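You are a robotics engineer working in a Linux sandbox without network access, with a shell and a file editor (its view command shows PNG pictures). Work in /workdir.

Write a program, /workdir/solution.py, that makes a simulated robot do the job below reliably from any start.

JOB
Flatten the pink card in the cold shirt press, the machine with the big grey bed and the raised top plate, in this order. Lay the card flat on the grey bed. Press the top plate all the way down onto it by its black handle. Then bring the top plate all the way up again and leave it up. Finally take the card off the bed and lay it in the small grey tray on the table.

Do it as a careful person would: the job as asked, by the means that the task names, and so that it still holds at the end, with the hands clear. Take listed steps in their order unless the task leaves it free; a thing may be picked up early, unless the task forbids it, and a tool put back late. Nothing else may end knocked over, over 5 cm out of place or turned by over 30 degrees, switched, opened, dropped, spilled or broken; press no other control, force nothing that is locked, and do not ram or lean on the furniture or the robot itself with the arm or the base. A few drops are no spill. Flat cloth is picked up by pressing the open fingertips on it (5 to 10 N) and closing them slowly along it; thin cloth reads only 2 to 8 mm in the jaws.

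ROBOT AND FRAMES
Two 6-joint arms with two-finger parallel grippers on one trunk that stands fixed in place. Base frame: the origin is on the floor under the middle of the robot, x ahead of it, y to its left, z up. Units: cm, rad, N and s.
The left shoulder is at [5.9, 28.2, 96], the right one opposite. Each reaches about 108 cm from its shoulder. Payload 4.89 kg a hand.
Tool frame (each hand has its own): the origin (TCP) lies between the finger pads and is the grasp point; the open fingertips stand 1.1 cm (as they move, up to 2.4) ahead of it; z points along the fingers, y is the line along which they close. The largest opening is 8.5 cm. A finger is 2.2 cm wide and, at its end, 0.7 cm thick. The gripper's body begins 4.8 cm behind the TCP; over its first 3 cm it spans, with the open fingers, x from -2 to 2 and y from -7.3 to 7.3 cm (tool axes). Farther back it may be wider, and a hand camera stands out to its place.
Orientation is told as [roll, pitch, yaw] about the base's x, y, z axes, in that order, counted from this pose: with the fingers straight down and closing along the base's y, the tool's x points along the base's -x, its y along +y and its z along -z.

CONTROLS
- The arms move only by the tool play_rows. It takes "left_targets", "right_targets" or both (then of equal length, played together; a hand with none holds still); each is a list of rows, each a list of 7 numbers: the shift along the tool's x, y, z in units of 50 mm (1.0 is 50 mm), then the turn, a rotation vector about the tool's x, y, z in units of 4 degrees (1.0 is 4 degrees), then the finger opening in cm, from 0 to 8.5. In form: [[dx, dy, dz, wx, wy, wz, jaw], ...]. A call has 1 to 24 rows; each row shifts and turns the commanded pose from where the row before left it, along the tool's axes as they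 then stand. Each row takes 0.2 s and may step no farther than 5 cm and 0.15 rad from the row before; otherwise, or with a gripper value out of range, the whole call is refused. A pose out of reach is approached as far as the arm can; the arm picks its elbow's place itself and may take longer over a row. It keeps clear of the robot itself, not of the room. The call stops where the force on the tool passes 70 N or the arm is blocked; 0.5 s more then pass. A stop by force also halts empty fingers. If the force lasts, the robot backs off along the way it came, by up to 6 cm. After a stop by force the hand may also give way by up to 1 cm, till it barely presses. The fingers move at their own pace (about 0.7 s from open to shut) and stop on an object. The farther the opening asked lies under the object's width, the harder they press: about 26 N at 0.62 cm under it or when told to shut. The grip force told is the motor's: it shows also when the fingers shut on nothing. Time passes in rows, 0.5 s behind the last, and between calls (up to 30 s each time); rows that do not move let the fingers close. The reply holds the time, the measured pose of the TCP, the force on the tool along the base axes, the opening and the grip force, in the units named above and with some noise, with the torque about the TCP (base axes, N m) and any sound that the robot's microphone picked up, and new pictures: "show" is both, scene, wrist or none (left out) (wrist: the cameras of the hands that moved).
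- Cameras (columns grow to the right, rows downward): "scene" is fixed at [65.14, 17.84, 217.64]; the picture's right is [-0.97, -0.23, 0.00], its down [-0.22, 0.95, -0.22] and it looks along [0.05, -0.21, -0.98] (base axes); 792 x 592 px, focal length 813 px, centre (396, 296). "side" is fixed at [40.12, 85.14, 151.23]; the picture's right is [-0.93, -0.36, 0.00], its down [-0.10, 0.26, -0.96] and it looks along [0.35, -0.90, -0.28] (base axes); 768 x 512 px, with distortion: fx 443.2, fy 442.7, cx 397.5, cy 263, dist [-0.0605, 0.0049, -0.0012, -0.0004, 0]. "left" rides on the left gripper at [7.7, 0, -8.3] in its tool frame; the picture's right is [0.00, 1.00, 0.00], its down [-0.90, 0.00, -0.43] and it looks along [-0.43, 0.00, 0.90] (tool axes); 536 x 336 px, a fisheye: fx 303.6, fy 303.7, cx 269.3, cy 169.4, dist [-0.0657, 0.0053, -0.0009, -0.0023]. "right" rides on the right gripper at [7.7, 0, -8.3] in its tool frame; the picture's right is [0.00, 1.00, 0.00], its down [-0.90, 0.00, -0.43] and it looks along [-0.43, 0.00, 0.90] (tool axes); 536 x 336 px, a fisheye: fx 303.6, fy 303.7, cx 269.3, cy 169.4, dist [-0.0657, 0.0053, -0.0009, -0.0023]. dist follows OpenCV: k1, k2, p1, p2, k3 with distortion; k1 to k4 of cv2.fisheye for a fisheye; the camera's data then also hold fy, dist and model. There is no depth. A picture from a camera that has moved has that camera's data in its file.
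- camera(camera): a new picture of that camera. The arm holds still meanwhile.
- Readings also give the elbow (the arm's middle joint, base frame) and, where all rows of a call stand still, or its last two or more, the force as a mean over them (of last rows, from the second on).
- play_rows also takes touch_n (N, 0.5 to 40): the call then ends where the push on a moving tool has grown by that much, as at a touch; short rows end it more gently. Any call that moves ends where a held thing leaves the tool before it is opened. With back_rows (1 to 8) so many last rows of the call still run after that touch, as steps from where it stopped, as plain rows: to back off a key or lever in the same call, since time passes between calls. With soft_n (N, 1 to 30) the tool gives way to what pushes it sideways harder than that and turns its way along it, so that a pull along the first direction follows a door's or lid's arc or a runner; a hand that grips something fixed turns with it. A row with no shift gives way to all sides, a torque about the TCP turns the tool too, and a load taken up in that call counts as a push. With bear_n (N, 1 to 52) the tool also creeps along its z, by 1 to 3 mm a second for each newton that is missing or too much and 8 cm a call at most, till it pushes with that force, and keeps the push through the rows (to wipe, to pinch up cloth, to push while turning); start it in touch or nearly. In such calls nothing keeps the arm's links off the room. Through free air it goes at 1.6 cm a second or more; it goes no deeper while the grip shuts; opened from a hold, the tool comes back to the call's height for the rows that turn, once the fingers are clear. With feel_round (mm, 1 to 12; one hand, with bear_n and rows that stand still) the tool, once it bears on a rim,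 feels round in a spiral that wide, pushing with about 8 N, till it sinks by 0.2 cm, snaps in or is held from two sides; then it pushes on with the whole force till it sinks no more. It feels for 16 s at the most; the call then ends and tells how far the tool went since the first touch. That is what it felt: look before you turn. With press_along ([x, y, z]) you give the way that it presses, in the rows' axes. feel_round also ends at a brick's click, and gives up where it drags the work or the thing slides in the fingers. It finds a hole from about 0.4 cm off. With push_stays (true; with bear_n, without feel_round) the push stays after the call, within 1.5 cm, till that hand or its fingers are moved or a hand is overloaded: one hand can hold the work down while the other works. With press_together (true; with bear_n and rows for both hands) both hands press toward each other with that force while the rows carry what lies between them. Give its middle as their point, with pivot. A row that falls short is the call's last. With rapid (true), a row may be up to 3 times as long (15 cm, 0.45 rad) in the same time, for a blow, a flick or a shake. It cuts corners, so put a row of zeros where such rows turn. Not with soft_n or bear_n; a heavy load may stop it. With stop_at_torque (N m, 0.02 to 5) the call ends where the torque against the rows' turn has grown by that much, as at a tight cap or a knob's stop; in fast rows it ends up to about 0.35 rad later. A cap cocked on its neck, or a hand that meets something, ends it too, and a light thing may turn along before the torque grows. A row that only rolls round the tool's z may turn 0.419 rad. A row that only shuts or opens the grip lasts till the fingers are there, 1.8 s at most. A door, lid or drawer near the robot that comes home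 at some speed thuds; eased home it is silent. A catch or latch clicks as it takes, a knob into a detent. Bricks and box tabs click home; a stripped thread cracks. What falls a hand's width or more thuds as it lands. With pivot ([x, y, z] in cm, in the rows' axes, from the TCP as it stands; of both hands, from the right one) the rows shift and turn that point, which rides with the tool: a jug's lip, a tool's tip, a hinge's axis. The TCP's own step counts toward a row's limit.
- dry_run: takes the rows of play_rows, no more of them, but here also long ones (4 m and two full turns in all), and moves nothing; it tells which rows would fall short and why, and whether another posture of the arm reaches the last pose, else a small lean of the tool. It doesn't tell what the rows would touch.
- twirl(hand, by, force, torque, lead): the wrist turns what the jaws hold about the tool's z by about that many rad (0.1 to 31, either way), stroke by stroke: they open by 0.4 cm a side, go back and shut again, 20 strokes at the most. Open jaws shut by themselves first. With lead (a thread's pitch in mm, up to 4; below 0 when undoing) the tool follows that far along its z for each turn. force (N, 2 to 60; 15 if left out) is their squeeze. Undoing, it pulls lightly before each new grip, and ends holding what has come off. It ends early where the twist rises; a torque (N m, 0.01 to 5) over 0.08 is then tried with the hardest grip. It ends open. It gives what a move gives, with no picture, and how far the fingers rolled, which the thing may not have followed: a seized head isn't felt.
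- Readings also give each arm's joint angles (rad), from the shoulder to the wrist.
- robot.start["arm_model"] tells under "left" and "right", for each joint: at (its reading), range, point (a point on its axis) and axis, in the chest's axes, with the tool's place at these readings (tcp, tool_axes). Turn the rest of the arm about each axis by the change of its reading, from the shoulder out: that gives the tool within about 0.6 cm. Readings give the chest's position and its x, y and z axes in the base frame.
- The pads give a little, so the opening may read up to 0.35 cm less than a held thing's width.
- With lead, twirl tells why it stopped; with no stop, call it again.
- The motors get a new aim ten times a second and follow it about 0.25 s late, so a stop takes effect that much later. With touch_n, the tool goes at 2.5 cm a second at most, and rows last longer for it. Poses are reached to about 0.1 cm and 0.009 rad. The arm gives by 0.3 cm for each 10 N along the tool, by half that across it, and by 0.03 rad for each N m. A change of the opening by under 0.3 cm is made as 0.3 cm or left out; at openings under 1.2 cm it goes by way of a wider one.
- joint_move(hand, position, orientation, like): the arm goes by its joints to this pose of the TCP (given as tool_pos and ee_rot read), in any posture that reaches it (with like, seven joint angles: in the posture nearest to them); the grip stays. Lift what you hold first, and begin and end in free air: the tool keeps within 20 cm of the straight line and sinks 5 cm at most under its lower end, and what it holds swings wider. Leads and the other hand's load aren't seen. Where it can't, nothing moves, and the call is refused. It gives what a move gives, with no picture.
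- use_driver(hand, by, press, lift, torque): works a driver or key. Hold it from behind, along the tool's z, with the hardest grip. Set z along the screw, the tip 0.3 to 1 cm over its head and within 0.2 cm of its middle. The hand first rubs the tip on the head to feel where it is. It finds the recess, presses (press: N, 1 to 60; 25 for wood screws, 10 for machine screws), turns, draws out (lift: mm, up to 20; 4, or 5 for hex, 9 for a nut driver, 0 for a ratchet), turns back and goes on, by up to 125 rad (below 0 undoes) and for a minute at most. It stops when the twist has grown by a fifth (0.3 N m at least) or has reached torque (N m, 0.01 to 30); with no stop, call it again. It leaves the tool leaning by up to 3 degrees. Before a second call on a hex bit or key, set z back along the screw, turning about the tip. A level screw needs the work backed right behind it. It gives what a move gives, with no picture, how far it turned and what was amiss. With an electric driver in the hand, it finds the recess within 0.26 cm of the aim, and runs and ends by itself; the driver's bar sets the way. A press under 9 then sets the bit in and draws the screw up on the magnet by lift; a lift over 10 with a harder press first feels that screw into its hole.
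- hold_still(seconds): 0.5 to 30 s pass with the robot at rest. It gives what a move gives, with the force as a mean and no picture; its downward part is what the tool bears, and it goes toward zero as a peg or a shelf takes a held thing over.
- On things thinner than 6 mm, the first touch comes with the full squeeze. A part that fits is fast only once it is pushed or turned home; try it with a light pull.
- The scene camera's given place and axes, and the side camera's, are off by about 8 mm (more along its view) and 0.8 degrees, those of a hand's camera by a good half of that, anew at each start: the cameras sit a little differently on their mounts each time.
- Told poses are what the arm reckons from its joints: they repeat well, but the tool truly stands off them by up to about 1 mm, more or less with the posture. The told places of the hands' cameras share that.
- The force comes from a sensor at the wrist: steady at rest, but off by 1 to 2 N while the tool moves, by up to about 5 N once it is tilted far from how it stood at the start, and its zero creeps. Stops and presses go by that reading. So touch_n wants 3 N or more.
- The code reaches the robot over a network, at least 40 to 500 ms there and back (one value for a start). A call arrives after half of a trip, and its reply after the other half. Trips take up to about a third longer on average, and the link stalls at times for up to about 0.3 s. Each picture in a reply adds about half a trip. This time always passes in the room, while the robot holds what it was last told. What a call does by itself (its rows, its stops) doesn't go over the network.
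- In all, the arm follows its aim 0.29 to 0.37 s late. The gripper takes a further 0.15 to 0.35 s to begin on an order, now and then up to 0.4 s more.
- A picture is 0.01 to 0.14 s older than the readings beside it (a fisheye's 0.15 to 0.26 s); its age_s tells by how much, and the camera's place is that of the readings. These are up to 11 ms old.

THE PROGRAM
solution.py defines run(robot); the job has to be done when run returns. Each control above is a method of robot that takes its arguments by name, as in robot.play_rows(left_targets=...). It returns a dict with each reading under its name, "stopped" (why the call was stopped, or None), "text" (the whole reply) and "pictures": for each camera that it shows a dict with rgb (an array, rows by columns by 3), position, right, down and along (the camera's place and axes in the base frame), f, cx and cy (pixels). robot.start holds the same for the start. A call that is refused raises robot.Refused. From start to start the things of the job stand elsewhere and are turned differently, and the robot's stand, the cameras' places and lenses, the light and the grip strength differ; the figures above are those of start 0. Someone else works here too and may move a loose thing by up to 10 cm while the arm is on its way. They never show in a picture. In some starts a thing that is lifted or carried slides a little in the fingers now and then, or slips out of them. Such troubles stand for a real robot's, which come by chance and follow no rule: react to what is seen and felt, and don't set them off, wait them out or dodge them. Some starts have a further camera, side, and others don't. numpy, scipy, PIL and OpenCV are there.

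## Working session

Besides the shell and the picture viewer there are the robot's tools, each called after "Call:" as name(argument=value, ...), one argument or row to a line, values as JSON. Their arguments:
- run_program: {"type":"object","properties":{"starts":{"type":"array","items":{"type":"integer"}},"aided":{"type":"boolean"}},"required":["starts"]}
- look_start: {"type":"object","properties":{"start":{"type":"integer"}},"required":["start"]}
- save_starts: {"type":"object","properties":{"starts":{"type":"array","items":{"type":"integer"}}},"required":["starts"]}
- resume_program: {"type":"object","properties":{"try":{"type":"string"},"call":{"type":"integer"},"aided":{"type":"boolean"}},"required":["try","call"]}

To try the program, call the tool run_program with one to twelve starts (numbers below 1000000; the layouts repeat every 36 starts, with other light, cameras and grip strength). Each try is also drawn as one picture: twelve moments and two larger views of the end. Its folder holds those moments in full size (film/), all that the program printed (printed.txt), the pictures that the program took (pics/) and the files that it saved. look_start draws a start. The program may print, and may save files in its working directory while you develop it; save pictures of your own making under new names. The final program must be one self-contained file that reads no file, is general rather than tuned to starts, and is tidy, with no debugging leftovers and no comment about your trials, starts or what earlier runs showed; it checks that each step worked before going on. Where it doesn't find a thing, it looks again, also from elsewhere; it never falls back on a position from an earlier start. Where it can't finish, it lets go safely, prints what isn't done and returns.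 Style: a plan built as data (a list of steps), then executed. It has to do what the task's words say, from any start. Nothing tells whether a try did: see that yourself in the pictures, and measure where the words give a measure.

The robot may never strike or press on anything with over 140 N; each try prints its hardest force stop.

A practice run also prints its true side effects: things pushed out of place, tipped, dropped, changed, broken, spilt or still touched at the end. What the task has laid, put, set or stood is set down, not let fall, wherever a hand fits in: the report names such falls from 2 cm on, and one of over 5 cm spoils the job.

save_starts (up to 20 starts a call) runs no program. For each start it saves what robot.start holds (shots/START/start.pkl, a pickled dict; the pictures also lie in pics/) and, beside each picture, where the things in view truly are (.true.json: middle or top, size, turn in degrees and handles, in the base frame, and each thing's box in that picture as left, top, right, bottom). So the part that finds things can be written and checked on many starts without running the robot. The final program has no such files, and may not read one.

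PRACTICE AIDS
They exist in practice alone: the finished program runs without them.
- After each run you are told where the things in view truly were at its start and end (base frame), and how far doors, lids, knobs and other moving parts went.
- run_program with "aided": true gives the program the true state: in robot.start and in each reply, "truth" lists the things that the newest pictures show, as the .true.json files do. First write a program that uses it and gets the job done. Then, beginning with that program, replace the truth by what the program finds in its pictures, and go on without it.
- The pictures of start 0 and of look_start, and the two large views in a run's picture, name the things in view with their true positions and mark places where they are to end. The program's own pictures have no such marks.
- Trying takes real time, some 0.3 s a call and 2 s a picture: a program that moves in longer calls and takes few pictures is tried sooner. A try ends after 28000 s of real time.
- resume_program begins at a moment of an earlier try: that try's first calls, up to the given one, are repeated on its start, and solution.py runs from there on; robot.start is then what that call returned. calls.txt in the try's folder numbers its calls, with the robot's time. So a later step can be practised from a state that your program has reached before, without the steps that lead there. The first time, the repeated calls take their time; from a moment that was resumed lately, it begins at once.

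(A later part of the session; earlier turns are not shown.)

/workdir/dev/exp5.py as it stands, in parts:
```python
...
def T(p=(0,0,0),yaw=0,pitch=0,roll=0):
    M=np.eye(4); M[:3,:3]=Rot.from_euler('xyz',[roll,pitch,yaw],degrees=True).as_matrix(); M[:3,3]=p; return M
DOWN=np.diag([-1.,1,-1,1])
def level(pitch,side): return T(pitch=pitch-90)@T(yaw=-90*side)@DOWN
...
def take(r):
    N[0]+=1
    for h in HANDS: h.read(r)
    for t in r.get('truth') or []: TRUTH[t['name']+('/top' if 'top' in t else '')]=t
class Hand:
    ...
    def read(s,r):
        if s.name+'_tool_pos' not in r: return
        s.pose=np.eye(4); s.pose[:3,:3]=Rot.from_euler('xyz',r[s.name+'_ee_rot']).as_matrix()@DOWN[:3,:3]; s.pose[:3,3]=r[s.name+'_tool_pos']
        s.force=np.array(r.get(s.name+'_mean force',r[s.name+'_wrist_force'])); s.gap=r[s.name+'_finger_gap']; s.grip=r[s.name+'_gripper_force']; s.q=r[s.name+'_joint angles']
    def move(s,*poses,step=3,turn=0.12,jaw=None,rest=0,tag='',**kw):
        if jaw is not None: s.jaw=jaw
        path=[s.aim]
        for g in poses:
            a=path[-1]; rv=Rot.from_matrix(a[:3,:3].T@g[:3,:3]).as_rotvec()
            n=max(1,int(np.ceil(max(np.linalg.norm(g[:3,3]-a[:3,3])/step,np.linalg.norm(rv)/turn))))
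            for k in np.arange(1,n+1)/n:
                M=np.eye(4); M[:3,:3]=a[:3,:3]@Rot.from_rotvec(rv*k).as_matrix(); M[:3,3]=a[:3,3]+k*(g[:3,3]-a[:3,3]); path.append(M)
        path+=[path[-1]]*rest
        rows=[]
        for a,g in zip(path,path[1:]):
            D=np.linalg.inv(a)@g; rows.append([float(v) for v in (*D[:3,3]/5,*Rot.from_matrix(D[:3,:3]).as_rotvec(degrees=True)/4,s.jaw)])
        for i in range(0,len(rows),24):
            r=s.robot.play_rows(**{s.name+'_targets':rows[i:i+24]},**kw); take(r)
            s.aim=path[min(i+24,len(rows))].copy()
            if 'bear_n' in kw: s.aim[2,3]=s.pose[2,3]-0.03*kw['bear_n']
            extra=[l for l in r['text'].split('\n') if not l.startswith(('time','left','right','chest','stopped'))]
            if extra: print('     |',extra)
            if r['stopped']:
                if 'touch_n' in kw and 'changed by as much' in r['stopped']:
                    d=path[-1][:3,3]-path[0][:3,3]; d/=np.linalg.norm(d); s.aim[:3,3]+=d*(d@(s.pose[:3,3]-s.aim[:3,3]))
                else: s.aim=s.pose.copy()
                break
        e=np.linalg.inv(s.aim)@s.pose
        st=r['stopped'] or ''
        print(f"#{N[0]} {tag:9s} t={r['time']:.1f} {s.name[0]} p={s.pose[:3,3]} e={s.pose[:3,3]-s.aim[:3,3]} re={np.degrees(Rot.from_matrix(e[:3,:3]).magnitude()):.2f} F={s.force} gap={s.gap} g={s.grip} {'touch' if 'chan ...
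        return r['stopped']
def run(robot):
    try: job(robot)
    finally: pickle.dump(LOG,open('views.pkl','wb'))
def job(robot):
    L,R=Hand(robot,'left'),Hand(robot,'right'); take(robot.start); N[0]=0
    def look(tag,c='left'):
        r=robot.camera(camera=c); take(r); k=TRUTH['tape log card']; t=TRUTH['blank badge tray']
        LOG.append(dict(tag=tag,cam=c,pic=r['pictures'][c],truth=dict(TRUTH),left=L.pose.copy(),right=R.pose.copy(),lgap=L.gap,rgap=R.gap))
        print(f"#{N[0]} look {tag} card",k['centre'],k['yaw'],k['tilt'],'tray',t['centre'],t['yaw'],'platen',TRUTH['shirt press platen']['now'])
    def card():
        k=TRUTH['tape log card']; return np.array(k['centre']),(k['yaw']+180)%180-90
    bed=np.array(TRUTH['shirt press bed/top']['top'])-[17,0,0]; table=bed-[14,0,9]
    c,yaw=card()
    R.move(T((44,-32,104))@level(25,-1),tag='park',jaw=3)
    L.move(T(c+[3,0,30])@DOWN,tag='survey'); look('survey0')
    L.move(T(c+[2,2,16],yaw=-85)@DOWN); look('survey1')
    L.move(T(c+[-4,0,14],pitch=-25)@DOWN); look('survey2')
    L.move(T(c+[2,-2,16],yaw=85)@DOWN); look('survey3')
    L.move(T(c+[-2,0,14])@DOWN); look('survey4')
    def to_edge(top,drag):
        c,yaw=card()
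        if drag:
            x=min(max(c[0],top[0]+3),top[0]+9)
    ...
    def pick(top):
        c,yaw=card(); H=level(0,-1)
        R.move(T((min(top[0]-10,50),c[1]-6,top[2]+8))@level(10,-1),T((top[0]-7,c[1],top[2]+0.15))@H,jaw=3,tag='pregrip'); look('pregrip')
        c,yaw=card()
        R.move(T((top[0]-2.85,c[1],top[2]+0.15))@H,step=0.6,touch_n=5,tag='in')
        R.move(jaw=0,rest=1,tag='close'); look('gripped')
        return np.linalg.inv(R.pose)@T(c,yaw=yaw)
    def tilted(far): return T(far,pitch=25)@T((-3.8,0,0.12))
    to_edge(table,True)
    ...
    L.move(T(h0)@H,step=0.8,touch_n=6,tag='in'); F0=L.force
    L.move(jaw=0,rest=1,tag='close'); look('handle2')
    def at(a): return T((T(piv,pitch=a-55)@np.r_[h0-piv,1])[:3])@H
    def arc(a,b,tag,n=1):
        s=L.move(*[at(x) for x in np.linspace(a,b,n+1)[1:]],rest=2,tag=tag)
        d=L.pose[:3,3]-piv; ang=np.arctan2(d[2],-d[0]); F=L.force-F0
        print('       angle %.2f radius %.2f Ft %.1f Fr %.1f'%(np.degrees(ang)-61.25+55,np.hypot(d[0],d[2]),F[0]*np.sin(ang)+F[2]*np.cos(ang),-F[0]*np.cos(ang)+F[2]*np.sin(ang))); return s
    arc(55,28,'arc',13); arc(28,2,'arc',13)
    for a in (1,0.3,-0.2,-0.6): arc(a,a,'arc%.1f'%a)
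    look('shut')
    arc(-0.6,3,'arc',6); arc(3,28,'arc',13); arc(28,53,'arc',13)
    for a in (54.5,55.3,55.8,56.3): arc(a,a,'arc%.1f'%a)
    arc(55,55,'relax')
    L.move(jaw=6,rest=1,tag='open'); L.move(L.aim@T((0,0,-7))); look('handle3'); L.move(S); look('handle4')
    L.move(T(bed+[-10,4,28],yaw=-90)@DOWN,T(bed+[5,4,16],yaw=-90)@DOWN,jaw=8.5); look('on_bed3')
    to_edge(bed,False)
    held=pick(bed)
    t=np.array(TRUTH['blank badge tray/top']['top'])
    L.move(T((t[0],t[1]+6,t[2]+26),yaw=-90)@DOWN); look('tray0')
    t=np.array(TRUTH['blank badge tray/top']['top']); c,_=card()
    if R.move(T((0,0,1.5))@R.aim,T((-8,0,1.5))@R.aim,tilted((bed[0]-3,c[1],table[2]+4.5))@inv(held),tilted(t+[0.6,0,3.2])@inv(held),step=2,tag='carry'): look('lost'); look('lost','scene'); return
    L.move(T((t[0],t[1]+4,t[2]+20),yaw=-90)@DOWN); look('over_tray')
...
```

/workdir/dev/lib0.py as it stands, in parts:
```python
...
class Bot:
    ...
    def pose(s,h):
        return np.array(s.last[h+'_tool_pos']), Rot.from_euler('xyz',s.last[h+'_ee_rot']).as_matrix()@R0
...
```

View /workdir/start0/pics/000_side.png

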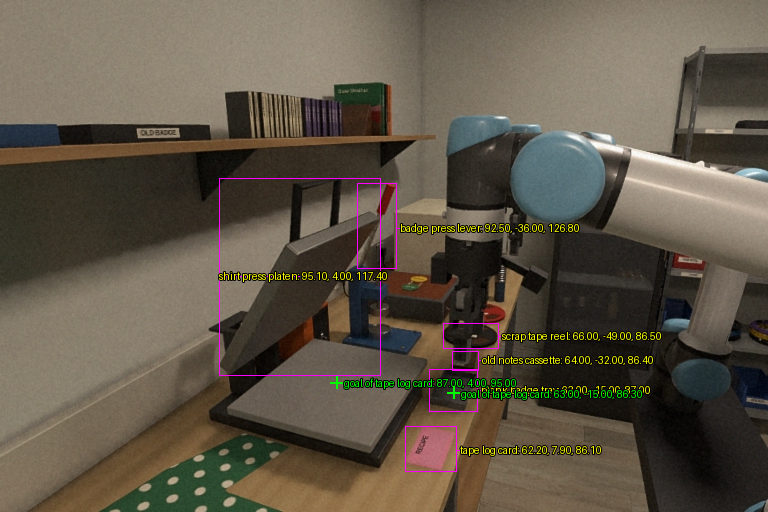

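```bash
cd /workdir; cat runs/007_start6/printed.txt | cut -c1-220 | head -70; ls runs/007_start6; cat shots/0/pics/000_scene.true.json | head -c 2500
```

```text
#1 park      t=4.0 r p=[ 44.32 -31.86 104.87] e=[0.32 0.14 0.87] re=4.99 F=[0.8 0.  0.6] gap=3.04 g=0.0 
#2 survey    t=6.5 l p=[ 64.19  10.63 116.03] e=[-0.01 -0.07 -0.07] re=0.21 F=[ 0.1 -0.3 -0.7] gap=8.51 g=0.0 
#3 look survey0 card [61.2, 10.7, 86.1] 172.0 0 tray [63.0, -15.0, 87.0] -90.0 platen 55.0
#4           t=10.4 l p=[ 63.17  12.63 102.08] e=[-0.03 -0.07 -0.02] re=0.24 F=[ 1.1 -0.1 -0.1] gap=8.51 g=0.0 
#5 look survey1 card [61.2, 10.7, 86.1] 172.0 0 tray [63.0, -15.0, 87.0] -90.0 platen 55.0
#6           t=14.2 l p=[ 57.15  10.63 100.06] e=[-0.05 -0.07 -0.04] re=0.15 F=[ 0.9 -0.6 -0.9] gap=8.51 g=0.0 
#7 look survey2 card [61.2, 10.7, 86.1] 172.0 0 tray [63.0, -15.0, 87.0] -90.0 platen 55.0
#8           t=18.0 l p=[ 63.17   8.67 102.04] e=[-0.03 -0.03 -0.06] re=0.12 F=[ 0.3  1.  -1. ] gap=8.51 g=0.0 
#9 look survey3 card [61.2, 10.7, 86.1] 172.0 0 tray [63.0, -15.0, 87.0] -90.0 platen 55.0
#10           t=21.9 l p=[ 59.21  10.61 100.07] e=[ 0.01 -0.09 -0.03] re=0.24 F=[ 0.3  0.2 -0.1] gap=8.51 g=0.0 
#11 look survey4 card [61.2, 10.7, 86.1] 172.0 0 tray [63.0, -15.0, 87.0] -90.0 platen 55.0
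#12           t=24.4 l p=[61.17 10.64 94.  ] e=[-0.03 -0.06  0.  ] re=0.11 F=[-0.1  0.7  0.4] gap=2.96 g=0.0 
#13 hover     t=25.6 l p=[61.11 10.66 90.15] e=[-0.09 -0.04 -0.05] re=0.23 F=[ 0.2  0.  -0.3] gap=2.96 g=0.2 
#14 look hover_drag card [61.2, 10.7, 86.1] 172.0 0 tray [63.0, -15.0, 87.0] -90.0 platen 55.0
#15 touch     t=28.1 l p=[61.15 10.65 88.6 ] e=[-0.05 -0.05  0.  ] re=0.11 F=[-0.3  0.1  0. ] gap=2.96 g=0.1 touch
#16           t=29.6 l p=[61.16 10.65 88.57] e=[-0.04 -0.05  0.18] re=0.11 F=[-1.49  0.39  5.64] gap=2.96 g=0.2 
#17 drag      t=32.2 l p=[60.86  5.04 88.55] e=[0.06 0.04 0.18] re=0.17 F=[0.8 3.1 6.5] gap=3.0 g=1.0 
#18           t=33.3 l p=[60.79  5.03 90.34] e=[-0.01  0.03 -0.03] re=0.11 F=[ 0.3 -0.1  0. ] gap=2.96 g=0.1 
#19           t=35.0 l p=[60.81  5.02 94.34] e=[ 0.01  0.02 -0.03] re=0.16 F=[-0.06  0.08 -0.74] gap=8.51 g=0.0 
#20 look dragged card [60.9, 6.3, 86.1] 172.0 0 tray [63.0, -15.0, 87.0] -90.0 platen 55.0
#21           t=36.6 l p=[60.91  6.3  92.07] e=[ 0.01  0.   -0.03] re=0.21 F=[ 0.2  0.8 -0.5] gap=8.51 g=0.1 
#22 hover     t=37.9 l p=[60.91  6.26 88.87] e=[ 0.01 -0.04 -0.03] re=0.12 F=[ 0.1 -0.2 -0.3] gap=8.51 g=0.2 
#23 look hover_cage card [60.9, 6.3, 86.1] 172.0 0 tray [63.0, -15.0, 87.0] -90.0 platen 55.0
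#24 touch     t=40.4 l p=[60.89  6.24 87.07] e=[-0.01 -0.06  0.  ] re=0.02 F=[0.3 0.  1.1] gap=8.51 g=0.1 touch
#25           t=41.7 l p=[60.89  6.23 87.07] e=[-0.01 -0.07  0.12] re=0.12 F=[-0.26  0.44  3.25] gap=8.51 g=0.5 
#26 cage      t=47.0 l p=[60.91  6.25 87.07] e=[ 0.01 -0.05  0.12] re=0.40 F=[0.9 0.2 3.1] gap=8.51 g=0.5 
#27 push      t=50.8 l p=[56.73  6.26 87.04] e=[ 0.08 -0.04  0.12] re=0.52 F=[2.9 0.6 4.1] gap=8.51 g=0.4 
#28 up        t=52.5 l p=[57.05  6.27 89.88] e=[ 0.   -0.03 -0.04] re=0.01 F=[ 0.2 -0.3  0. ] gap=8.51 g=0.2 
#29           t=54.4 l p=[ 59.98  10.31 103.98] e=[-0.02  0.01 -0.02] re=0.12 F=[-0.5 -0.3 -0.7] gap=8.51 g=0.0 
#30 look at_edge card [57.2, 6.2, 86.1] 90.0 0 tray [63.0, -15.0, 87.0] -90.0 platen 55.0
#31           t=56.2 l p=[ 60.89  13.3  110.  ] e=[-0.11  0.    0.  ] re=0.12 F=[-0.2 -0.3 -0.2] gap=8.51 g=0.1 
#32 pregrip   t=60.4 r p=[51.19  6.55 88.25] e=[2.19 0.35 2.1 ] re=5.08 F=[ 0.1 -0.1  0.4] gap=3.04 g=0.1 
#33 look pregrip card [57.2, 6.2, 86.2] 90.0 5 tray [63.0, -15.0, 87.0] -90.0 platen 55.0
#34 in        t=63.0 r p=[53.52  6.45 88.18] e=[0.   0.25 2.03] re=5.00 F=[-2.   0.7  1.8] gap=3.04 g=0.0 touch
#35 close     t=64.6 r p=[53.51  6.45 88.17] e=[-0.01  0.25  2.02] re=5.00 F=[-0.26  0.4   0.69] gap=0.0 g=31.3 
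#36 look gripped card [57.7, 5.9, 86.1] 87.0 0 tray [63.0, -15.0, 87.0] -90.0 platen 55.0
#37 lift      t=68.0 r p=[ 60.71   5.25 103.79] e=[ 0.61 -0.9   1.73] re=5.18 F=[ 0.4 -0.3 -0.1] gap=0.0 g=31.4 
#38 look lifted card [57.7, 5.9, 86.1] 87.0 0 tray [63.0, -15.0, 87.0] -90.0 platen 55.0
#39           t=70.3 l p=[ 71.85  14.96 116.92] e=[-0.15 -0.04 -0.08] re=0.12 F=[-0.5  0.  -0.4] gap=8.51 g=0.0 
#40 carry     t=73.0 r p=[ 76.55   2.34 102.64] e=[ 0.45 -1.91  1.08] re=5.27 F=[0.1 0.  0.2] gap=0.0 g=31.6 
#41 look over_bed card [57.7, 5.9, 86.1] 87.0 0 tray [63.0, -15.0, 87.0] -90.0 platen 55.0
#42 down      t=76.0 r p=[ 76.44   2.47 100.12] e=[ 0.34 -1.78  1.06] re=5.15 F=[ 0.3 -0.1  1.3] gap=0.0 g=31.4 
#43 look down_bed card [57.7, 5.9, 86.1] 87.0 0 tray [63.0, -15.0, 87.0] -90.0 platen 55.0
#44 open      t=78.0 r p=[ 76.44   2.47 100.13] e=[ 0.34 -1.78  1.07] re=5.15 F=[0.44 0.08 1.03] gap=1.41 g=0.1 
#45 out       t=80.2 r p=[ 73.36   2.81 101.79] e=[ 0.36 -1.66  1.12] re=5.15 F=[ 1.1 -0.1  0.3] gap=1.41 g=0.0 
#46 park      t=85.0 r p=[ 42.85 -30.43 105.03] e=[-1.15  1.57  1.03] re=5.29 F=[0.1 0.1 0.3] gap=1.41 g=0.0 
#47           t=86.7 l p=[ 74.85   7.93 110.96] e=[-0.15 -0.07 -0.04] re=0.12 F=[-0.7  0.3  0. ] gap=8.51 g=0.0 
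#48 look on_bed card [57.7, 5.9, 86.1] 87.0 0 tray [63.0, -15.0, 87.0] -90.0 platen 55.0
#49           t=90.7 l p=[ 74.88   3.97 110.93] e=[-0.12 -0.03 -0.07] re=0.31 F=[-0.1  0.6  0.1] gap=8.51 g=0.1 
#50 look on_bed2 card [57.7, 5.9, 86.1] 87.0 0 tray [63.0, -15.0, 87.0] -90.0 platen 55.0
#52 standoff  t=97.8 l p=[ 69.38   6.03 148.09] e=[-0.12  0.03 -0.01] re=0.14 F=[ 1.  -1.4  1. ] gap=6.04 g=0.0 
#53 look handle0 card [57.7, 5.9, 86.1] 87.0 0 tray [63.0, -15.0, 87.0] -90.0 platen 55.0
#54           t=100.1 l p=[ 81.52   8.02 142.55] e=[-0.13  0.02 -0.01] re=0.23 F=[ 0.5 -1.6  1.1] gap=6.04 g=0.2 
#55 look handle1 card [57.7, 5.9, 86.1] 87.0 0 tray [63.0, -15.0, 87.0] -90.0 platen 55.0
#56 in        t=104.1 l p=[ 88.41   8.   141.08] e=[-0.09  0.   -0.02] re=0.23 F=[ 1.6 -1.5  1.2] gap=6.04 g=0.2 
#57 close     t=106.0 l p=[ 88.38   8.01 141.14] e=[-0.12  0.01  0.04] re=0.24 F=[ 2.04 -1.74  2.31] gap=2.17 g=44.7 
#58 look handle2 card [57.7, 5.9, 86.1] 87.0 0 tray [63.0, -15.0, 87.0] -90.0 platen 55.0
#59 arc       t=110.2 l p=[ 72.4   8.  127. ] e=[-0.29  0.    0.26] re=0.96 F=[-2.11 -1.67  7.18] gap=2.17 g=45.1 
       angle 28.06 radius 46.13 Ft 2.8 Fr 6.4
#60 arc       t=114.1 l p=[ 65.05   7.98 107.67] e=[-0.18 -0.02  0.11] re=0.85 F=[ 0.41 -2.56  4.31] gap=2.17 g=45.1 
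       angle 2.10 radius 45.94 Ft 2.9 Fr 1.6
     | ['heard: click']
#61 arc1.0    t=115.6 l p=[ 64.87   8.   106.05] e=[-0.26  0.   -0.72] re=0.60 F=[ -5.33  -0.57 -11.88] gap=2.17 g=44.5 
       angle 0.07 radius 45.91 Ft -13.8 Fr 5.4
#62 arc0.3    t=117.1 l p=[ 64.87   8.   106.04] e=[-0.19  0.   -0.18] re=0.25 F=[-0.13 -1.46 -0.38] gap=2.17 g=44.9 
       angle 0.05 radius 45.91 Ft -1.8 Fr 1.5
#63 arc-0.2   t=118.7 l p=[ 64.87   8.   106.03] e=[-0.15  0.    0.21] re=0.14 F=[ 1.42 -1.65  3.27] gap=2.17 g=44.6 
       angle 0.04 radius 45.91 Ft 2.0 Fr 0.4
#64 arc-0.6   t=120.2 l p=[ 64.88   8.   106.03] e=[-0.1   0.    0.53] re=0.41 F=[ 2.7  -1.83 11.73] gap=2.17 g=44.4 
       angle 0.04 radius 45.90 Ft 10.6 Fr 0.1
calls.txt
film
film.png
pics
printed.txt
solution.py
views.pkl
{"time_s": 0.0, "things": [{"name": "tape log card", "centre": [62.2, 7.9, 86.1], "size": [12.7, 7.6, 0.2], "yaw": -89.0, "tilt": 0, "foot_top_z": [86.0, 86.2], "box": [388, 381, 452, 470]}, {"name": "shirt press bed", "top": [87.0, 4.0, 95.0], "size": [35.0, 33.0], "yaw": -90.0}, {"name": "shirt press platen", "centre": [95.1, 4.0, 117.4], "handles": [[88.5, 4.0, 141.1]], "moves": "turns", "axis": [0.0, 1.0, 0.0], "pivot": [110.5, 4.0, 101.0], "now": 55.0, "shut_open": [0.0, 55.0], "box": [76, 155, 301, 482]}, {"name": "blank badge tray", "top": [63.0, -15.0, 86.3], "size": [14.2, 8.2], "yaw": -90.0}, {"name": "old notes cassette", "centre": [64.0, -32.0, 86.4], "size": [10.0, 6.4, 0.9], "yaw": -85.0, "tilt": 0, "foot_top_z": [86.0, 86.9], "box": [442, 160, 487, 222]}, {"name": "blank badge tray", "centre": [63.0, -15.0, 87.0], "size": [15.0, 9.0, 2.0], "yaw": -90.0, "tilt": 0, "foot_top_z": [86.0, 88.0], "box": [411, 236, 485, 337]}, {"name": "badge press lever", "centre": [92.5, -36.0, 126.8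], "handles": [[90.2, -36.0, 132.0]], "moves": "turns", "axis": [0.0, -1.0, 0.0], "pivot": [100.0, -36.0, 109.0], "now": -0.0, "shut_open": [0.0, 60.0], "box": [239, 0, 284, 57]}, {"name": "scrap tape reel", "centre": [66.0, -49.0, 86.5], "size": [17.8, 17.8, 1.0], "yaw": 15.0, "tilt": 0, "foot_top_z": [86.0, 87.0], "box": [424, 50, 527, 147]}]}
```

```bash
cd /workdir; cp dev/exp5.py dev/exp6.py; python3 - <<'E'
s=open('dev/exp6.py').read()
s=s.replace("""if not l.startswith(('time','left','right','chest','stopped'))]""","""if not l.startswith(('time','left_','right_','chest','stopped'))]""")
s=s.replace("""        e=np.linalg.inv(s.aim)@s.pose
        st=""","""        e=np.linalg.inv(s.aim)@s.pose
        if s.gap<0.1 or s.gap>2.5 or s.gap<1.8:
            if np.linalg.norm(e[:3,3])>0.6 or np.degrees(Rot.from_matrix(e[:3,:3]).magnitude())>2: print('!!! OFF',e[:3,3]); s.aim=s.pose.copy()
        st=""")
s=s.replace("""    R.move(T((44,-32,104))@level(25,-1),tag='park',jaw=3)
""","""    P=T((48,-30,112))@level(20,-1)
    r=robot.joint_move(hand='right',position=[48,-30,112],orientation=[float(v) for v in Rot.from_matrix(P[:3,:3]@DOWN[:3,:3]).as_euler('xyz')],like=[-0.07,-0.41,0,2.12,-0.22,-1.5,1.55]); take(r); print(r['text']); R.aim=R.pose.copy()
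    PARK=T((48,-30,104))@level(20,-1)
    R.move(PARK,tag='park',jaw=3)
""")
s=s.replace("T((44,-32,104))@level(25,-1)","PARK")
s=s.replace("""        R.move(jaw=0,rest=1,tag='close'); look('gripped')
""","""        R.move(jaw=0,rest=1,tag='close'); look('gripped')
        if R.gap<0.1: raise SystemExit('empty')
""")
s=s.replace("""    try: job(robot)
""","""    try: job(robot)
    except SystemExit as e: print('ABORT',e)
""")
s=s.replace("""    for a in (1,0.3,-0.2,-0.6): arc(a,a,'arc%.1f'%a)""","""    for a in (0.3,-0.6): arc(a,a,'arc%.1f'%a)""")
s=s.replace("""    for a in (54.5,55.3,55.8,56.3): arc(a,a,'arc%.1f'%a)
    arc(55,55,'relax')
""","""    for a in (54.5,55.3,55.8,56.3,56.8): arc(a,a,'arc%.1f'%a)
""")
open('dev/exp6.py','w').write(s)
E
cp dev/exp6.py solution.py
```

```text
(no output)
```

Call:
run_program(
  starts=[6],
  aided=true,
)

```text
start 6: the program ran to its end; ended at 200 s after 109 calls; force stops 0; side effects: none; picture: runs/008_start6/film.png
truly, at the start (base frame, cm): tape log card middle [61.2, 10.7, 86.1], turned 172.0 degrees; shirt press bed top [87.0, 4.0, 95.0], turned -90.0 degrees; shirt press platen middle [95.1, 4.0, 117.4], turned to 55.0 degrees (shut 0.0, open 55.0); blank badge tray top [63.0, -15.0, 86.3], turned -90.0 degrees; old notes cassette middle [64.0, -32.0, 86.4], turned -85.0 degrees; blank badge tray middle [63.0, -15.0, 87.0], turned -90.0 degrees; badge press lever middle [92.5, -36.0, 126.8], turned to -0.0 degrees (shut 0.0, open 60.0); scrap tape reel middle [66.0, -49.0, 86.5], turned 15.0 degrees
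truly, at the end (base frame, cm): tape log card middle [62.2, -14.9, 86.4], turned 89.0 degrees; shirt press bed top [87.0, 4.0, 95.0], turned -90.0 degrees; shirt press platen middle [95.1, 4.0, 117.4], turned to 55.0 degrees (shut 0.0, open 55.0); blank badge tray top [62.4, -15.0, 86.3], turned -90.0 degrees; blank badge tray middle [62.4, -15.0, 87.0], turned -90.0 degrees; old notes cassette middle [64.0, -32.0, 86.4], turned -85.0 degrees; scrap tape reel middle [66.0, -49.0, 86.5], turned 15.0 degrees; badge press ram middle [93.0, -36.0, 98.8], slid to 0.0 (shut 0.0, open 5.2); bulk eraser switch middle [76.0, -59.0, 90.3], turned to -0.0 degrees (shut 0.0, open 50.0); badge press lever middle [92.5, -36.0, 126.8], turned to -0.0 degrees (shut 0.0, open 60.0); shirt press switch middle [103.9, -20.0, 92.5], turned to -0.0 degrees (shut 0.0, open 50.0)
truly, parts that move: shirt press platen turns from 0 (shut) to 55 (open) degrees: 55 at the start, 0.2 to 55 on the way, 55 at the end; badge press lever turns from 0 (shut) to 60 (open) degrees: -0 at the start, -0 to -0 on the way, -0 at the end; bulk eraser switch turns from 0 (shut) to 50 (open) degrees: -0 at the start, -0 to -0 on the way, -0 at the end; shirt press switch turns from 0 (shut) to 50 (open) degrees: -0 at the start, -0 to -0 on the way, -0 at the end; badge press ram slides from 0 (shut) to 52 (open) mm: 0 at the start, 0 to 0 on the way, 0 at the end
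=3.0 g=0.0 
     | ["right joints allow a turn about the tool's z of: [1.396, -4.538]"]
#93 close     t=175.8 r p=[67.06  4.16 95.17] e=[-0.09  0.16  0.02] re=0.31 F=[-0.53  0.77  0.41] gap=0.23 g=38.4 
#94 look gripped card [71.2, 4.0, 95.1] 90.0 0 tray [63.0, -15.0, 87.0] -90.0 platen 55.0
     | ["left joints allow a turn about the tool's z of: [1.92, -4.014]"]
#95           t=178.8 l p=[ 62.98  -8.89 112.24] e=[-0.02  0.11 -0.06] re=0.28 F=[-0.3 -0.5 -0.4] gap=8.47 g=0.0 
#96 look tray0 card [71.2, 4.0, 95.1] 90.0 0 tray [63.0, -15.0, 87.0] -90.0 platen 55.0
     | ["right joints allow a turn about the tool's z of: [1.222, -4.712]"]
#97 carry     t=183.8 r p=[ 56.41 -14.76  93.19] e=[-0.07  0.08  0.16] re=0.32 F=[ 0.2  0.8 -0.5] gap=0.23 g=38.5 
     | ["left joints allow a turn about the tool's z of: [1.92, -4.014]"]
#98           t=185.3 l p=[ 62.99 -10.91 106.26] e=[-0.01  0.09 -0.04] re=0.25 F=[-0.5  0.1 -0.1] gap=8.47 g=0.1 
#99 look over_tray card [60.1, -14.9, 91.4] 90.0 25 tray [63.0, -15.0, 87.0] -90.0 platen 55.0
slid [-0.02  0.    0.06]
     | ["right joints allow a turn about the tool's z of: [1.222, -4.712]"]
#100 into      t=188.6 r p=[ 59.71 -14.73  90.35] e=[-0.07  0.11  0.12] re=0.37 F=[-0.3  0.2 -0.1] gap=0.23 g=38.5 
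#101 look into_tray card [63.5, -14.9, 88.6] 90.0 25 tray [63.0, -15.0, 87.0] -90.0 platen 55.0
     | ["right joints allow a turn about the tool's z of: [1.222, -4.712]"]
#102 down      t=191.0 r p=[ 59.7  -14.75  89.59] e=[-0.08  0.09  0.  ] re=0.16 F=[0.3 1.  1.9] gap=0.23 g=38.6 touch
#103 look down_tray card [63.5, -14.9, 87.9] 90.0 24 tray [63.0, -15.0, 87.0] -90.0 platen 55.0
     | ["right joints allow a turn about the tool's z of: [1.222, -4.712]"]
#104 open      t=193.3 r p=[ 59.7  -14.77  89.76] e=[-0.08  0.07  0.17] re=0.48 F=[ 0.56 -0.04  4.58] gap=1.33 g=0.1 
#105 look open_tray card [63.3, -14.9, 87.7] 90.0 22 tray [62.9, -15.0, 87.0] -90.0 platen 55.0
     | ["right joints allow a turn about the tool's z of: [1.222, -4.712]"]
#106 out       t=196.1 r p=[ 56.48 -14.82  91.06] e=[-0.13  0.02 -0.01] re=0.62 F=[ 0.6  0.6 -0.1] gap=1.41 g=0.1 
     | ["right joints allow a turn about the tool's z of: [1.396, -4.538]"]
#107 park      t=199.1 r p=[ 47.96 -29.89 104.17] e=[-0.04  0.11  0.17] re=0.51 F=[-0.2  0.5 -0.3] gap=1.41 g=0.1 
#108 look in_tray card [62.2, -14.9, 86.4] 89.0 0 tray [62.4, -15.0, 87.0] -90.0 platen 55.0
#109 look end card [62.2, -14.9, 86.4] 89.0 0 tray [62.4, -15.0, 87.0] -90.0 platen 55.0
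```

```bash
cd /workdir; grep -v "joints allow" runs/008_start6/printed.txt | cut -c1-200 | sed -n '1,22p;45,140p'
```

```text
time: 4.4
left_tool_pos: [51.3, 28.25, 122.96]
left_ee_rot: [0.0, 0.0, 0.0]
left_wrist_force: [0.2, -0.3, -0.2]
left_ft_torque: [0.03, 0.02, 0.01]
left_finger_gap: 8.51
left_gripper_force: 0.1
left_joint angles: [0.009, -0.066, 0.0, 1.412, 1.346, 1.571, 0.009]
left_elbow: [3.22, 41.32, 138.41]
right_tool_pos: [47.93, -30.02, 111.98]
right_ee_rot: [-1.222, -0.003, 1.573]
right_wrist_force: [0.5, 0.3, 0.6]
right_ft_torque: [-0.03, 0.08, -0.08]
right_finger_gap: 8.51
right_gripper_force: 0.0
right_joint angles: [-0.079, -0.417, 0.0, 2.121, -0.218, -1.494, 1.546]
right_elbow: [-11.09, -39.89, 134.88]
chest position: [-0.0, 0.0, 95.99]
chest axes: [[1.0, 0.0, 0.0], [0.0, 1.0, 0.0], [0.0, 0.0, 1.0]]
#2 park      t=6.6 r p=[ 48.06 -30.02 104.07] e=[ 0.06 -0.02  0.07] re=0.31 F=[0.7 0.2 0.5] gap=3.0 g=0.0 
#3 survey    t=9.1 l p=[ 64.13  10.64 116.05] e=[-0.07 -0.06 -0.05] re=0.21 F=[-0.2  0.3 -0.7] gap=8.51 g=0.0 
#4 look survey0 card [61.2, 10.7, 86.1] 172.0 0 tray [63.0, -15.0, 87.0] -90.0 platen 55.0
#27 cage      t=50.2 l p=[61.01  6.37 87.08] e=[ 0.01 -0.03  0.12] re=0.12 F=[ 0.3 -0.1  3.2] gap=8.51 g=0.1 
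#28 push      t=54.1 l p=[56.73  6.37 87.03] e=[ 0.08 -0.03  0.12] re=0.64 F=[ 2.4 -0.2  3.9] gap=8.55 g=0.1 
#29 up        t=55.8 l p=[57.02  6.39 89.89] e=[-0.03 -0.01 -0.02] re=0.12 F=[ 0.1  0.4 -0.2] gap=8.51 g=0.1 
#30           t=57.9 l p=[ 59.94  10.37 104.05] e=[-0.06 -0.03  0.05] re=0.01 F=[-0.3  0.2 -0.2] gap=8.51 g=0.2 
#31 look at_edge card [57.2, 6.2, 86.1] 90.0 0 tray [63.0, -15.0, 87.0] -90.0 platen 55.0
#32           t=59.7 l p=[ 60.88  13.39 110.03] e=[-0.12 -0.01  0.03] re=0.01 F=[ 0.9 -0.9 -0.7] gap=8.51 g=0.1 
#33 pregrip   t=63.6 r p=[49.    6.08 85.98] e=[ 0.   -0.12 -0.17] re=0.43 F=[-0.1  0.6  0.3] gap=3.0 g=0.1 
#34 look pregrip card [57.2, 6.2, 86.1] 90.0 0 tray [63.0, -15.0, 87.0] -90.0 platen 55.0
#35 in        t=66.6 r p=[53.14  6.14 85.96] e=[-0.01 -0.06 -0.19] re=0.43 F=[-0.6  0.8  0.8] gap=3.0 g=0.0 
#36 close     t=68.5 r p=[53.14  6.16 86.1 ] e=[-0.01 -0.04 -0.05] re=0.44 F=[-0.38  0.68  2.55] gap=0.23 g=38.9 
#37 look gripped card [57.2, 6.2, 86.1] 90.0 1 tray [63.0, -15.0, 87.0] -90.0 platen 55.0
#38 lift      t=71.8 r p=[ 58.89   6.18 100.27] e=[-0.04  0.02 -0.16] re=0.47 F=[0.1 0.4 0.1] gap=0.23 g=39.0 
#39 look lifted card [62.6, 6.2, 98.6] 90.0 25 tray [63.0, -15.0, 87.0] -90.0 platen 55.0
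#40           t=74.0 l p=[ 71.95  15.02 116.96] e=[-0.05  0.02 -0.04] re=0.12 F=[-0.7 -0.7  0.2] gap=8.51 g=0.1 
#41 carry     t=76.7 r p=[74.92  4.07 99.78] e=[-0.01  0.11 -0.15] re=0.42 F=[-0.1  0.8 -0.6] gap=0.23 g=38.6 
#42 look over_bed card [78.6, 4.1, 98.1] 90.0 25 tray [63.0, -15.0, 87.0] -90.0 platen 55.0
#43 down      t=79.5 r p=[74.92  4.04 98.18] e=[-0.01  0.08  0.  ] re=0.17 F=[0.9 0.2 1.8] gap=0.23 g=38.3 touch
#44 look down_bed card [78.6, 4.1, 96.5] 90.0 24 tray [63.0, -15.0, 87.0] -90.0 platen 55.0
#45 open      t=81.3 r p=[74.91  4.04 98.17] e=[-0.02  0.08 -0.01] re=0.17 F=[0.57 0.33 0.57] gap=1.41 g=0.1 
#46 out       t=83.6 r p=[71.73  4.01 99.63] e=[-0.01  0.04 -0.01] re=0.24 F=[ 0.5  0.1 -0.3] gap=1.41 g=0.1 
#47 park      t=87.8 r p=[ 48.06 -29.9  104.23] e=[0.06 0.1  0.23] re=0.35 F=[0.  0.9 0.3] gap=1.41 g=0.1 
#48           t=89.5 l p=[ 74.93   8.01 110.95] e=[-0.07  0.01 -0.05] re=0.12 F=[ 0.5  0.1 -0.8] gap=8.51 g=0.0 
#49 look on_bed card [77.9, 4.0, 95.1] 89.0 0 tray [63.0, -15.0, 87.0] -90.0 platen 55.0
#50           t=93.6 l p=[ 74.92   3.99 110.95] e=[-0.08 -0.01 -0.05] re=0.29 F=[-0.2  0.4 -0.7] gap=8.51 g=0.0 
#51 look on_bed2 card [77.9, 4.0, 95.1] 89.0 0 tray [63.0, -15.0, 87.0] -90.0 platen 55.0
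#53 standoff  t=100.8 l p=[ 69.42   6.05 148.13] e=[-0.08  0.05  0.03] re=0.12 F=[ 1.4 -1.6  0.3] gap=6.04 g=0.0 
#54 look handle0 card [77.9, 4.0, 95.1] 89.0 0 tray [63.0, -15.0, 87.0] -90.0 platen 55.0
#55           t=103.1 l p=[ 81.59   8.   142.56] e=[-0.06  0.    0.  ] re=0.31 F=[ 1.2 -2.1  0.5] gap=6.04 g=0.0 
#56 look handle1 card [77.9, 4.0, 95.1] 89.0 0 tray [63.0, -15.0, 87.0] -90.0 platen 55.0
#57 in        t=107.1 l p=[ 88.41   8.03 141.13] e=[-0.09  0.03  0.03] re=0.31 F=[ 0.7 -1.7  0.7] gap=6.04 g=0.0 
#58 close     t=109.0 l p=[ 88.41   8.03 141.16] e=[-0.09  0.03  0.06] re=0.19 F=[ 1.   -1.32  1.42] gap=2.17 g=44.4 
#59 look handle2 card [77.9, 4.0, 95.1] 89.0 0 tray [63.0, -15.0, 87.0] -90.0 platen 55.0
#60 arc       t=113.2 l p=[ 72.48   8.02 127.08] e=[-0.21  0.02  0.34] re=0.78 F=[-1.74 -1.94  7.23] gap=2.17 g=44.9 
       angle 28.20 radius 46.11 Ft 4.0 Fr 5.7
#61 arc       t=117.2 l p=[ 65.1    8.05 107.72] e=[-0.13  0.05  0.16] re=0.73 F=[ 0.11 -2.97  3.83] gap=2.17 g=44.4 
       angle 2.17 radius 45.89 Ft 3.0 Fr 1.0
#62 arc0.3    t=118.7 l p=[ 64.95   8.04 106.21] e=[-0.11  0.04 -0.01] re=0.07 F=[-0.49 -3.01  0.73] gap=2.17 g=44.7 
       angle 0.28 radius 45.85 Ft -0.1 Fr 1.2
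#63 arc-0.6   t=120.2 l p=[ 64.95   8.04 106.21] e=[-0.03  0.04  0.71] re=0.37 F=[ 5.82 -4.49 16.92] gap=2.17 g=44.6 
       angle 0.28 radius 45.85 Ft 16.7 Fr -3.2
#64 look shut card [77.9, 4.0, 95.1] 89.0 0 tray [63.0, -15.0, 87.0] -90.0 platen 0.2
#65 arc       t=123.0 l p=[ 65.     8.03 106.23] e=[-0.36  0.03 -2.12] re=1.94 F=[-12.87  -2.51 -43.88] gap=2.17 g=44.4 
       angle 0.31 radius 45.80 Ft -45.8 Fr 8.4
#66 arc       t=126.9 l p=[ 72.13   8.02 125.81] e=[-0.56  0.02 -0.93] re=1.52 F=[-18.69   0.32 -16.99] gap=2.17 g=44.7 
       angle 26.64 radius 45.69 Ft -25.4 Fr 6.7
#67 arc       t=130.7 l p=[ 86.58   8.05 139.59] e=[-0.53  0.05 -0.72] re=1.14 F=[-18.34   0.92 -11.93] gap=2.13 g=44.8 
       angle 51.96 radius 45.40 Ft -22.8 Fr -0.7
#68 arc54.5   t=132.3 l p=[ 87.62   8.04 140.2 ] e=[-0.53  0.04 -0.71] re=1.01 F=[-19.05   1.37 -10.86] gap=2.17 g=44.2 
       angle 53.48 radius 45.39 Ft -22.9 Fr -0.0
#69 arc55.3   t=133.7 l p=[ 88.19   8.05 140.52] e=[-0.52  0.05 -0.69] re=1.01 F=[-20.21   2.95 -11.7 ] gap=2.17 g=44.8 
       angle 54.30 radius 45.38 Ft -24.3 Fr -0.5
#70 arc55.8   t=135.2 l p=[ 88.52   8.05 140.72] e=[-0.54  0.05 -0.68] re=1.01 F=[-19.21   3.45 -12.36] gap=2.17 g=44.1 
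       angle 54.79 radius 45.40 Ft -23.7 Fr -1.8
#71 arc56.3   t=136.7 l p=[ 88.94   8.04 140.9 ] e=[-0.48  0.04 -0.69] re=1.01 F=[-19.39   3.43 -11.71] gap=2.2 g=43.6 
       angle 55.37 radius 45.35 Ft -23.6 Fr -1.4
#72 arc56.8   t=138.1 l p=[ 89.1    8.03 141.02] e=[-0.67  0.03 -0.75] re=0.89 F=[-25.43   4.2  -16.5 ] gap=2.2 g=44.2 
       angle 55.62 radius 45.38 Ft -31.2 Fr -2.8
!!! OFF [ 0.03 -0.88 -0.53]
#73 open      t=141.1 l p=[ 89.07   8.03 141.02] e=[0. 0. 0.] re=1.63 F=[ 1.03 -1.62  0.9 ] gap=6.0 g=0.1 
!!! OFF [0.02 0.65 0.42]
#74           t=142.7 l p=[ 82.83   8.04 143.2 ] e=[0. 0. 0.] re=1.61 F=[ 1.3 -1.2  1.1] gap=6.0 g=0.0 
#75 look handle3 card [77.9, 4.0, 95.1] 89.0 0 tray [63.0, -15.0, 87.0] -90.0 platen 55.0
#76           t=144.9 l p=[ 69.52   5.98 148.12] e=[ 0.02 -0.02  0.02] re=0.14 F=[ 1.1 -1.3  0.1] gap=6.0 g=0.0 
#77 look handle4 card [77.9, 4.0, 95.1] 89.0 0 tray [63.0, -15.0, 87.0] -90.0 platen 55.0
#78           t=149.8 l p=[ 75.     8.03 111.07] e=[0.   0.03 0.07] re=0.24 F=[-0.2 -0.4 -0.4] gap=8.47 g=0.1 
#79 look on_bed3 card [77.9, 4.0, 95.1] 89.0 0 tray [63.0, -15.0, 87.0] -90.0 platen 55.0
#80           t=151.8 l p=[ 77.92   4.1  101.11] e=[0.02 0.1  0.01] re=0.41 F=[-0.6 -0.6  0.2] gap=8.47 g=0.0 
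#81 hover     t=153.0 l p=[77.91  4.12 97.96] e=[0.01 0.12 0.06] re=0.31 F=[-0.1 -0.4  0.3] gap=8.47 g=0.1 
#82 look hover_cage card [77.9, 4.0, 95.1] 89.0 0 tray [63.0, -15.0, 87.0] -90.0 platen 55.0
#83 touch     t=155.5 l p=[77.93  4.09 96.08] e=[0.03 0.09 0.  ] re=0.31 F=[-0.9 -0.3  0.7] gap=8.47 g=0.0 touch
#84           t=156.8 l p=[77.89  4.1  96.09] e=[-0.01  0.1   0.12] re=0.17 F=[-0.6   0.04  2.84] gap=8.51 g=1.1 
#85 push      t=161.7 l p=[70.77  4.1  96.04] e=[0.12 0.1  0.12] re=0.54 F=[ 2.3 -0.1  2.9] gap=8.51 g=2.5 
#86 up        t=163.4 l p=[71.02  4.12 98.87] e=[-0.03  0.12 -0.05] re=0.25 F=[ 0.1 -0.2 -0.6] gap=8.47 g=0.0 
#87           t=165.3 l p=[ 74.01   8.08 112.99] e=[ 0.01  0.08 -0.01] re=0.24 F=[-0.7  0.2 -0.1] gap=8.47 g=0.1 
#88 look at_edge card [71.2, 4.0, 95.1] 90.0 0 tray [63.0, -15.0, 87.0] -90.0 platen 55.0
#89           t=167.2 l p=[ 75.02  11.07 118.96] e=[ 0.02  0.07 -0.04] re=0.24 F=[ 0.  -0.5 -0.4] gap=8.47 g=0.0 
#90 pregrip   t=171.2 r p=[62.98  4.18 95.11] e=[-0.02  0.18 -0.04] re=0.30 F=[-0.4  1.1  0.9] gap=3.0 g=0.0 
#91 look pregrip card [71.2, 4.0, 95.1] 90.0 0 tray [63.0, -15.0, 87.0] -90.0 platen 55.0
#92 in        t=174.1 r p=[67.06  4.17 95.15] e=[-0.09  0.17  0.  ] re=0.47 F=[-0.5  0.6  0.2] gap=3.0 g=0.0 
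#93 close     t=175.8 r p=[67.06  4.16 95.17] e=[-0.09  0.16  0.02] re=0.31 F=[-0.53  0.77  0.41] gap=0.23 g=38.4 
#94 look gripped card [71.2, 4.0, 95.1] 90.0 0 tray [63.0, -15.0, 87.0] -90.0 platen 55.0
#95           t=178.8 l p=[ 62.98  -8.89 112.24] e=[-0.02  0.11 -0.06] re=0.28 F=[-0.3 -0.5 -0.4] gap=8.47 g=0.0 
#96 look tray0 card [71.2, 4.0, 95.1] 90.0 0 tray [63.0, -15.0, 87.0] -90.0 platen 55.0
#97 carry     t=183.8 r p=[ 56.41 -14.76  93.19] e=[-0.07  0.08  0.16] re=0.32 F=[ 0.2  0.8 -0.5] gap=0.23 g=38.5 
#98           t=185.3 l p=[ 62.99 -10.91 106.26] e=[-0.01  0.09 -0.04] re=0.25 F=[-0.5  0.1 -0.1] gap=8.47 g=0.1 
#99 look over_tray card [60.1, -14.9, 91.4] 90.0 25 tray [63.0, -15.0, 87.0] -90.0 platen 55.0
slid [-0.02  0.    0.06]
#100 into      t=188.6 r p=[ 59.71 -14.73  90.35] e=[-0.07  0.11  0.12] re=0.37 F=[-0.3  0.2 -0.1] gap=0.23 g=38.5 
#101 look into_tray card [63.5, -14.9, 88.6] 90.0 25 tray [63.0, -15.0, 87.0] -90.0 platen 55.0
#102 down      t=191.0 r p=[ 59.7  -14.75  89.59] e=[-0.08  0.09  0.  ] re=0.16 F=[0.3 1.  1.9] gap=0.23 g=38.6 touch
#103 look down_tray card [63.5, -14.9, 87.9] 90.0 24 tray [63.0, -15.0, 87.0] -90.0 platen 55.0
#104 open      t=193.3 r p=[ 59.7  -14.77  89.76] e=[-0.08  0.07  0.17] re=0.48 F=[ 0.56 -0.04  4.58] gap=1.33 g=0.1 
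#105 look open_tray card [63.3, -14.9, 87.7] 90.0 22 tray [62.9, -15.0, 87.0] -90.0 platen 55.0
#106 out       t=196.1 r p=[ 56.48 -14.82  91.06] e=[-0.13  0.02 -0.01] re=0.62 F=[ 0.6  0.6 -0.1] gap=1.41 g=0.1 
#107 park      t=199.1 r p=[ 47.96 -29.89 104.17] e=[-0.04  0.11  0.17] re=0.51 F=[-0.2  0.5 -0.3] gap=1.41 g=0.1 
#108 look in_tray card [62.2, -14.9, 86.4] 89.0 0 tray [62.4, -15.0, 87.0] -90.0 platen 55.0
```

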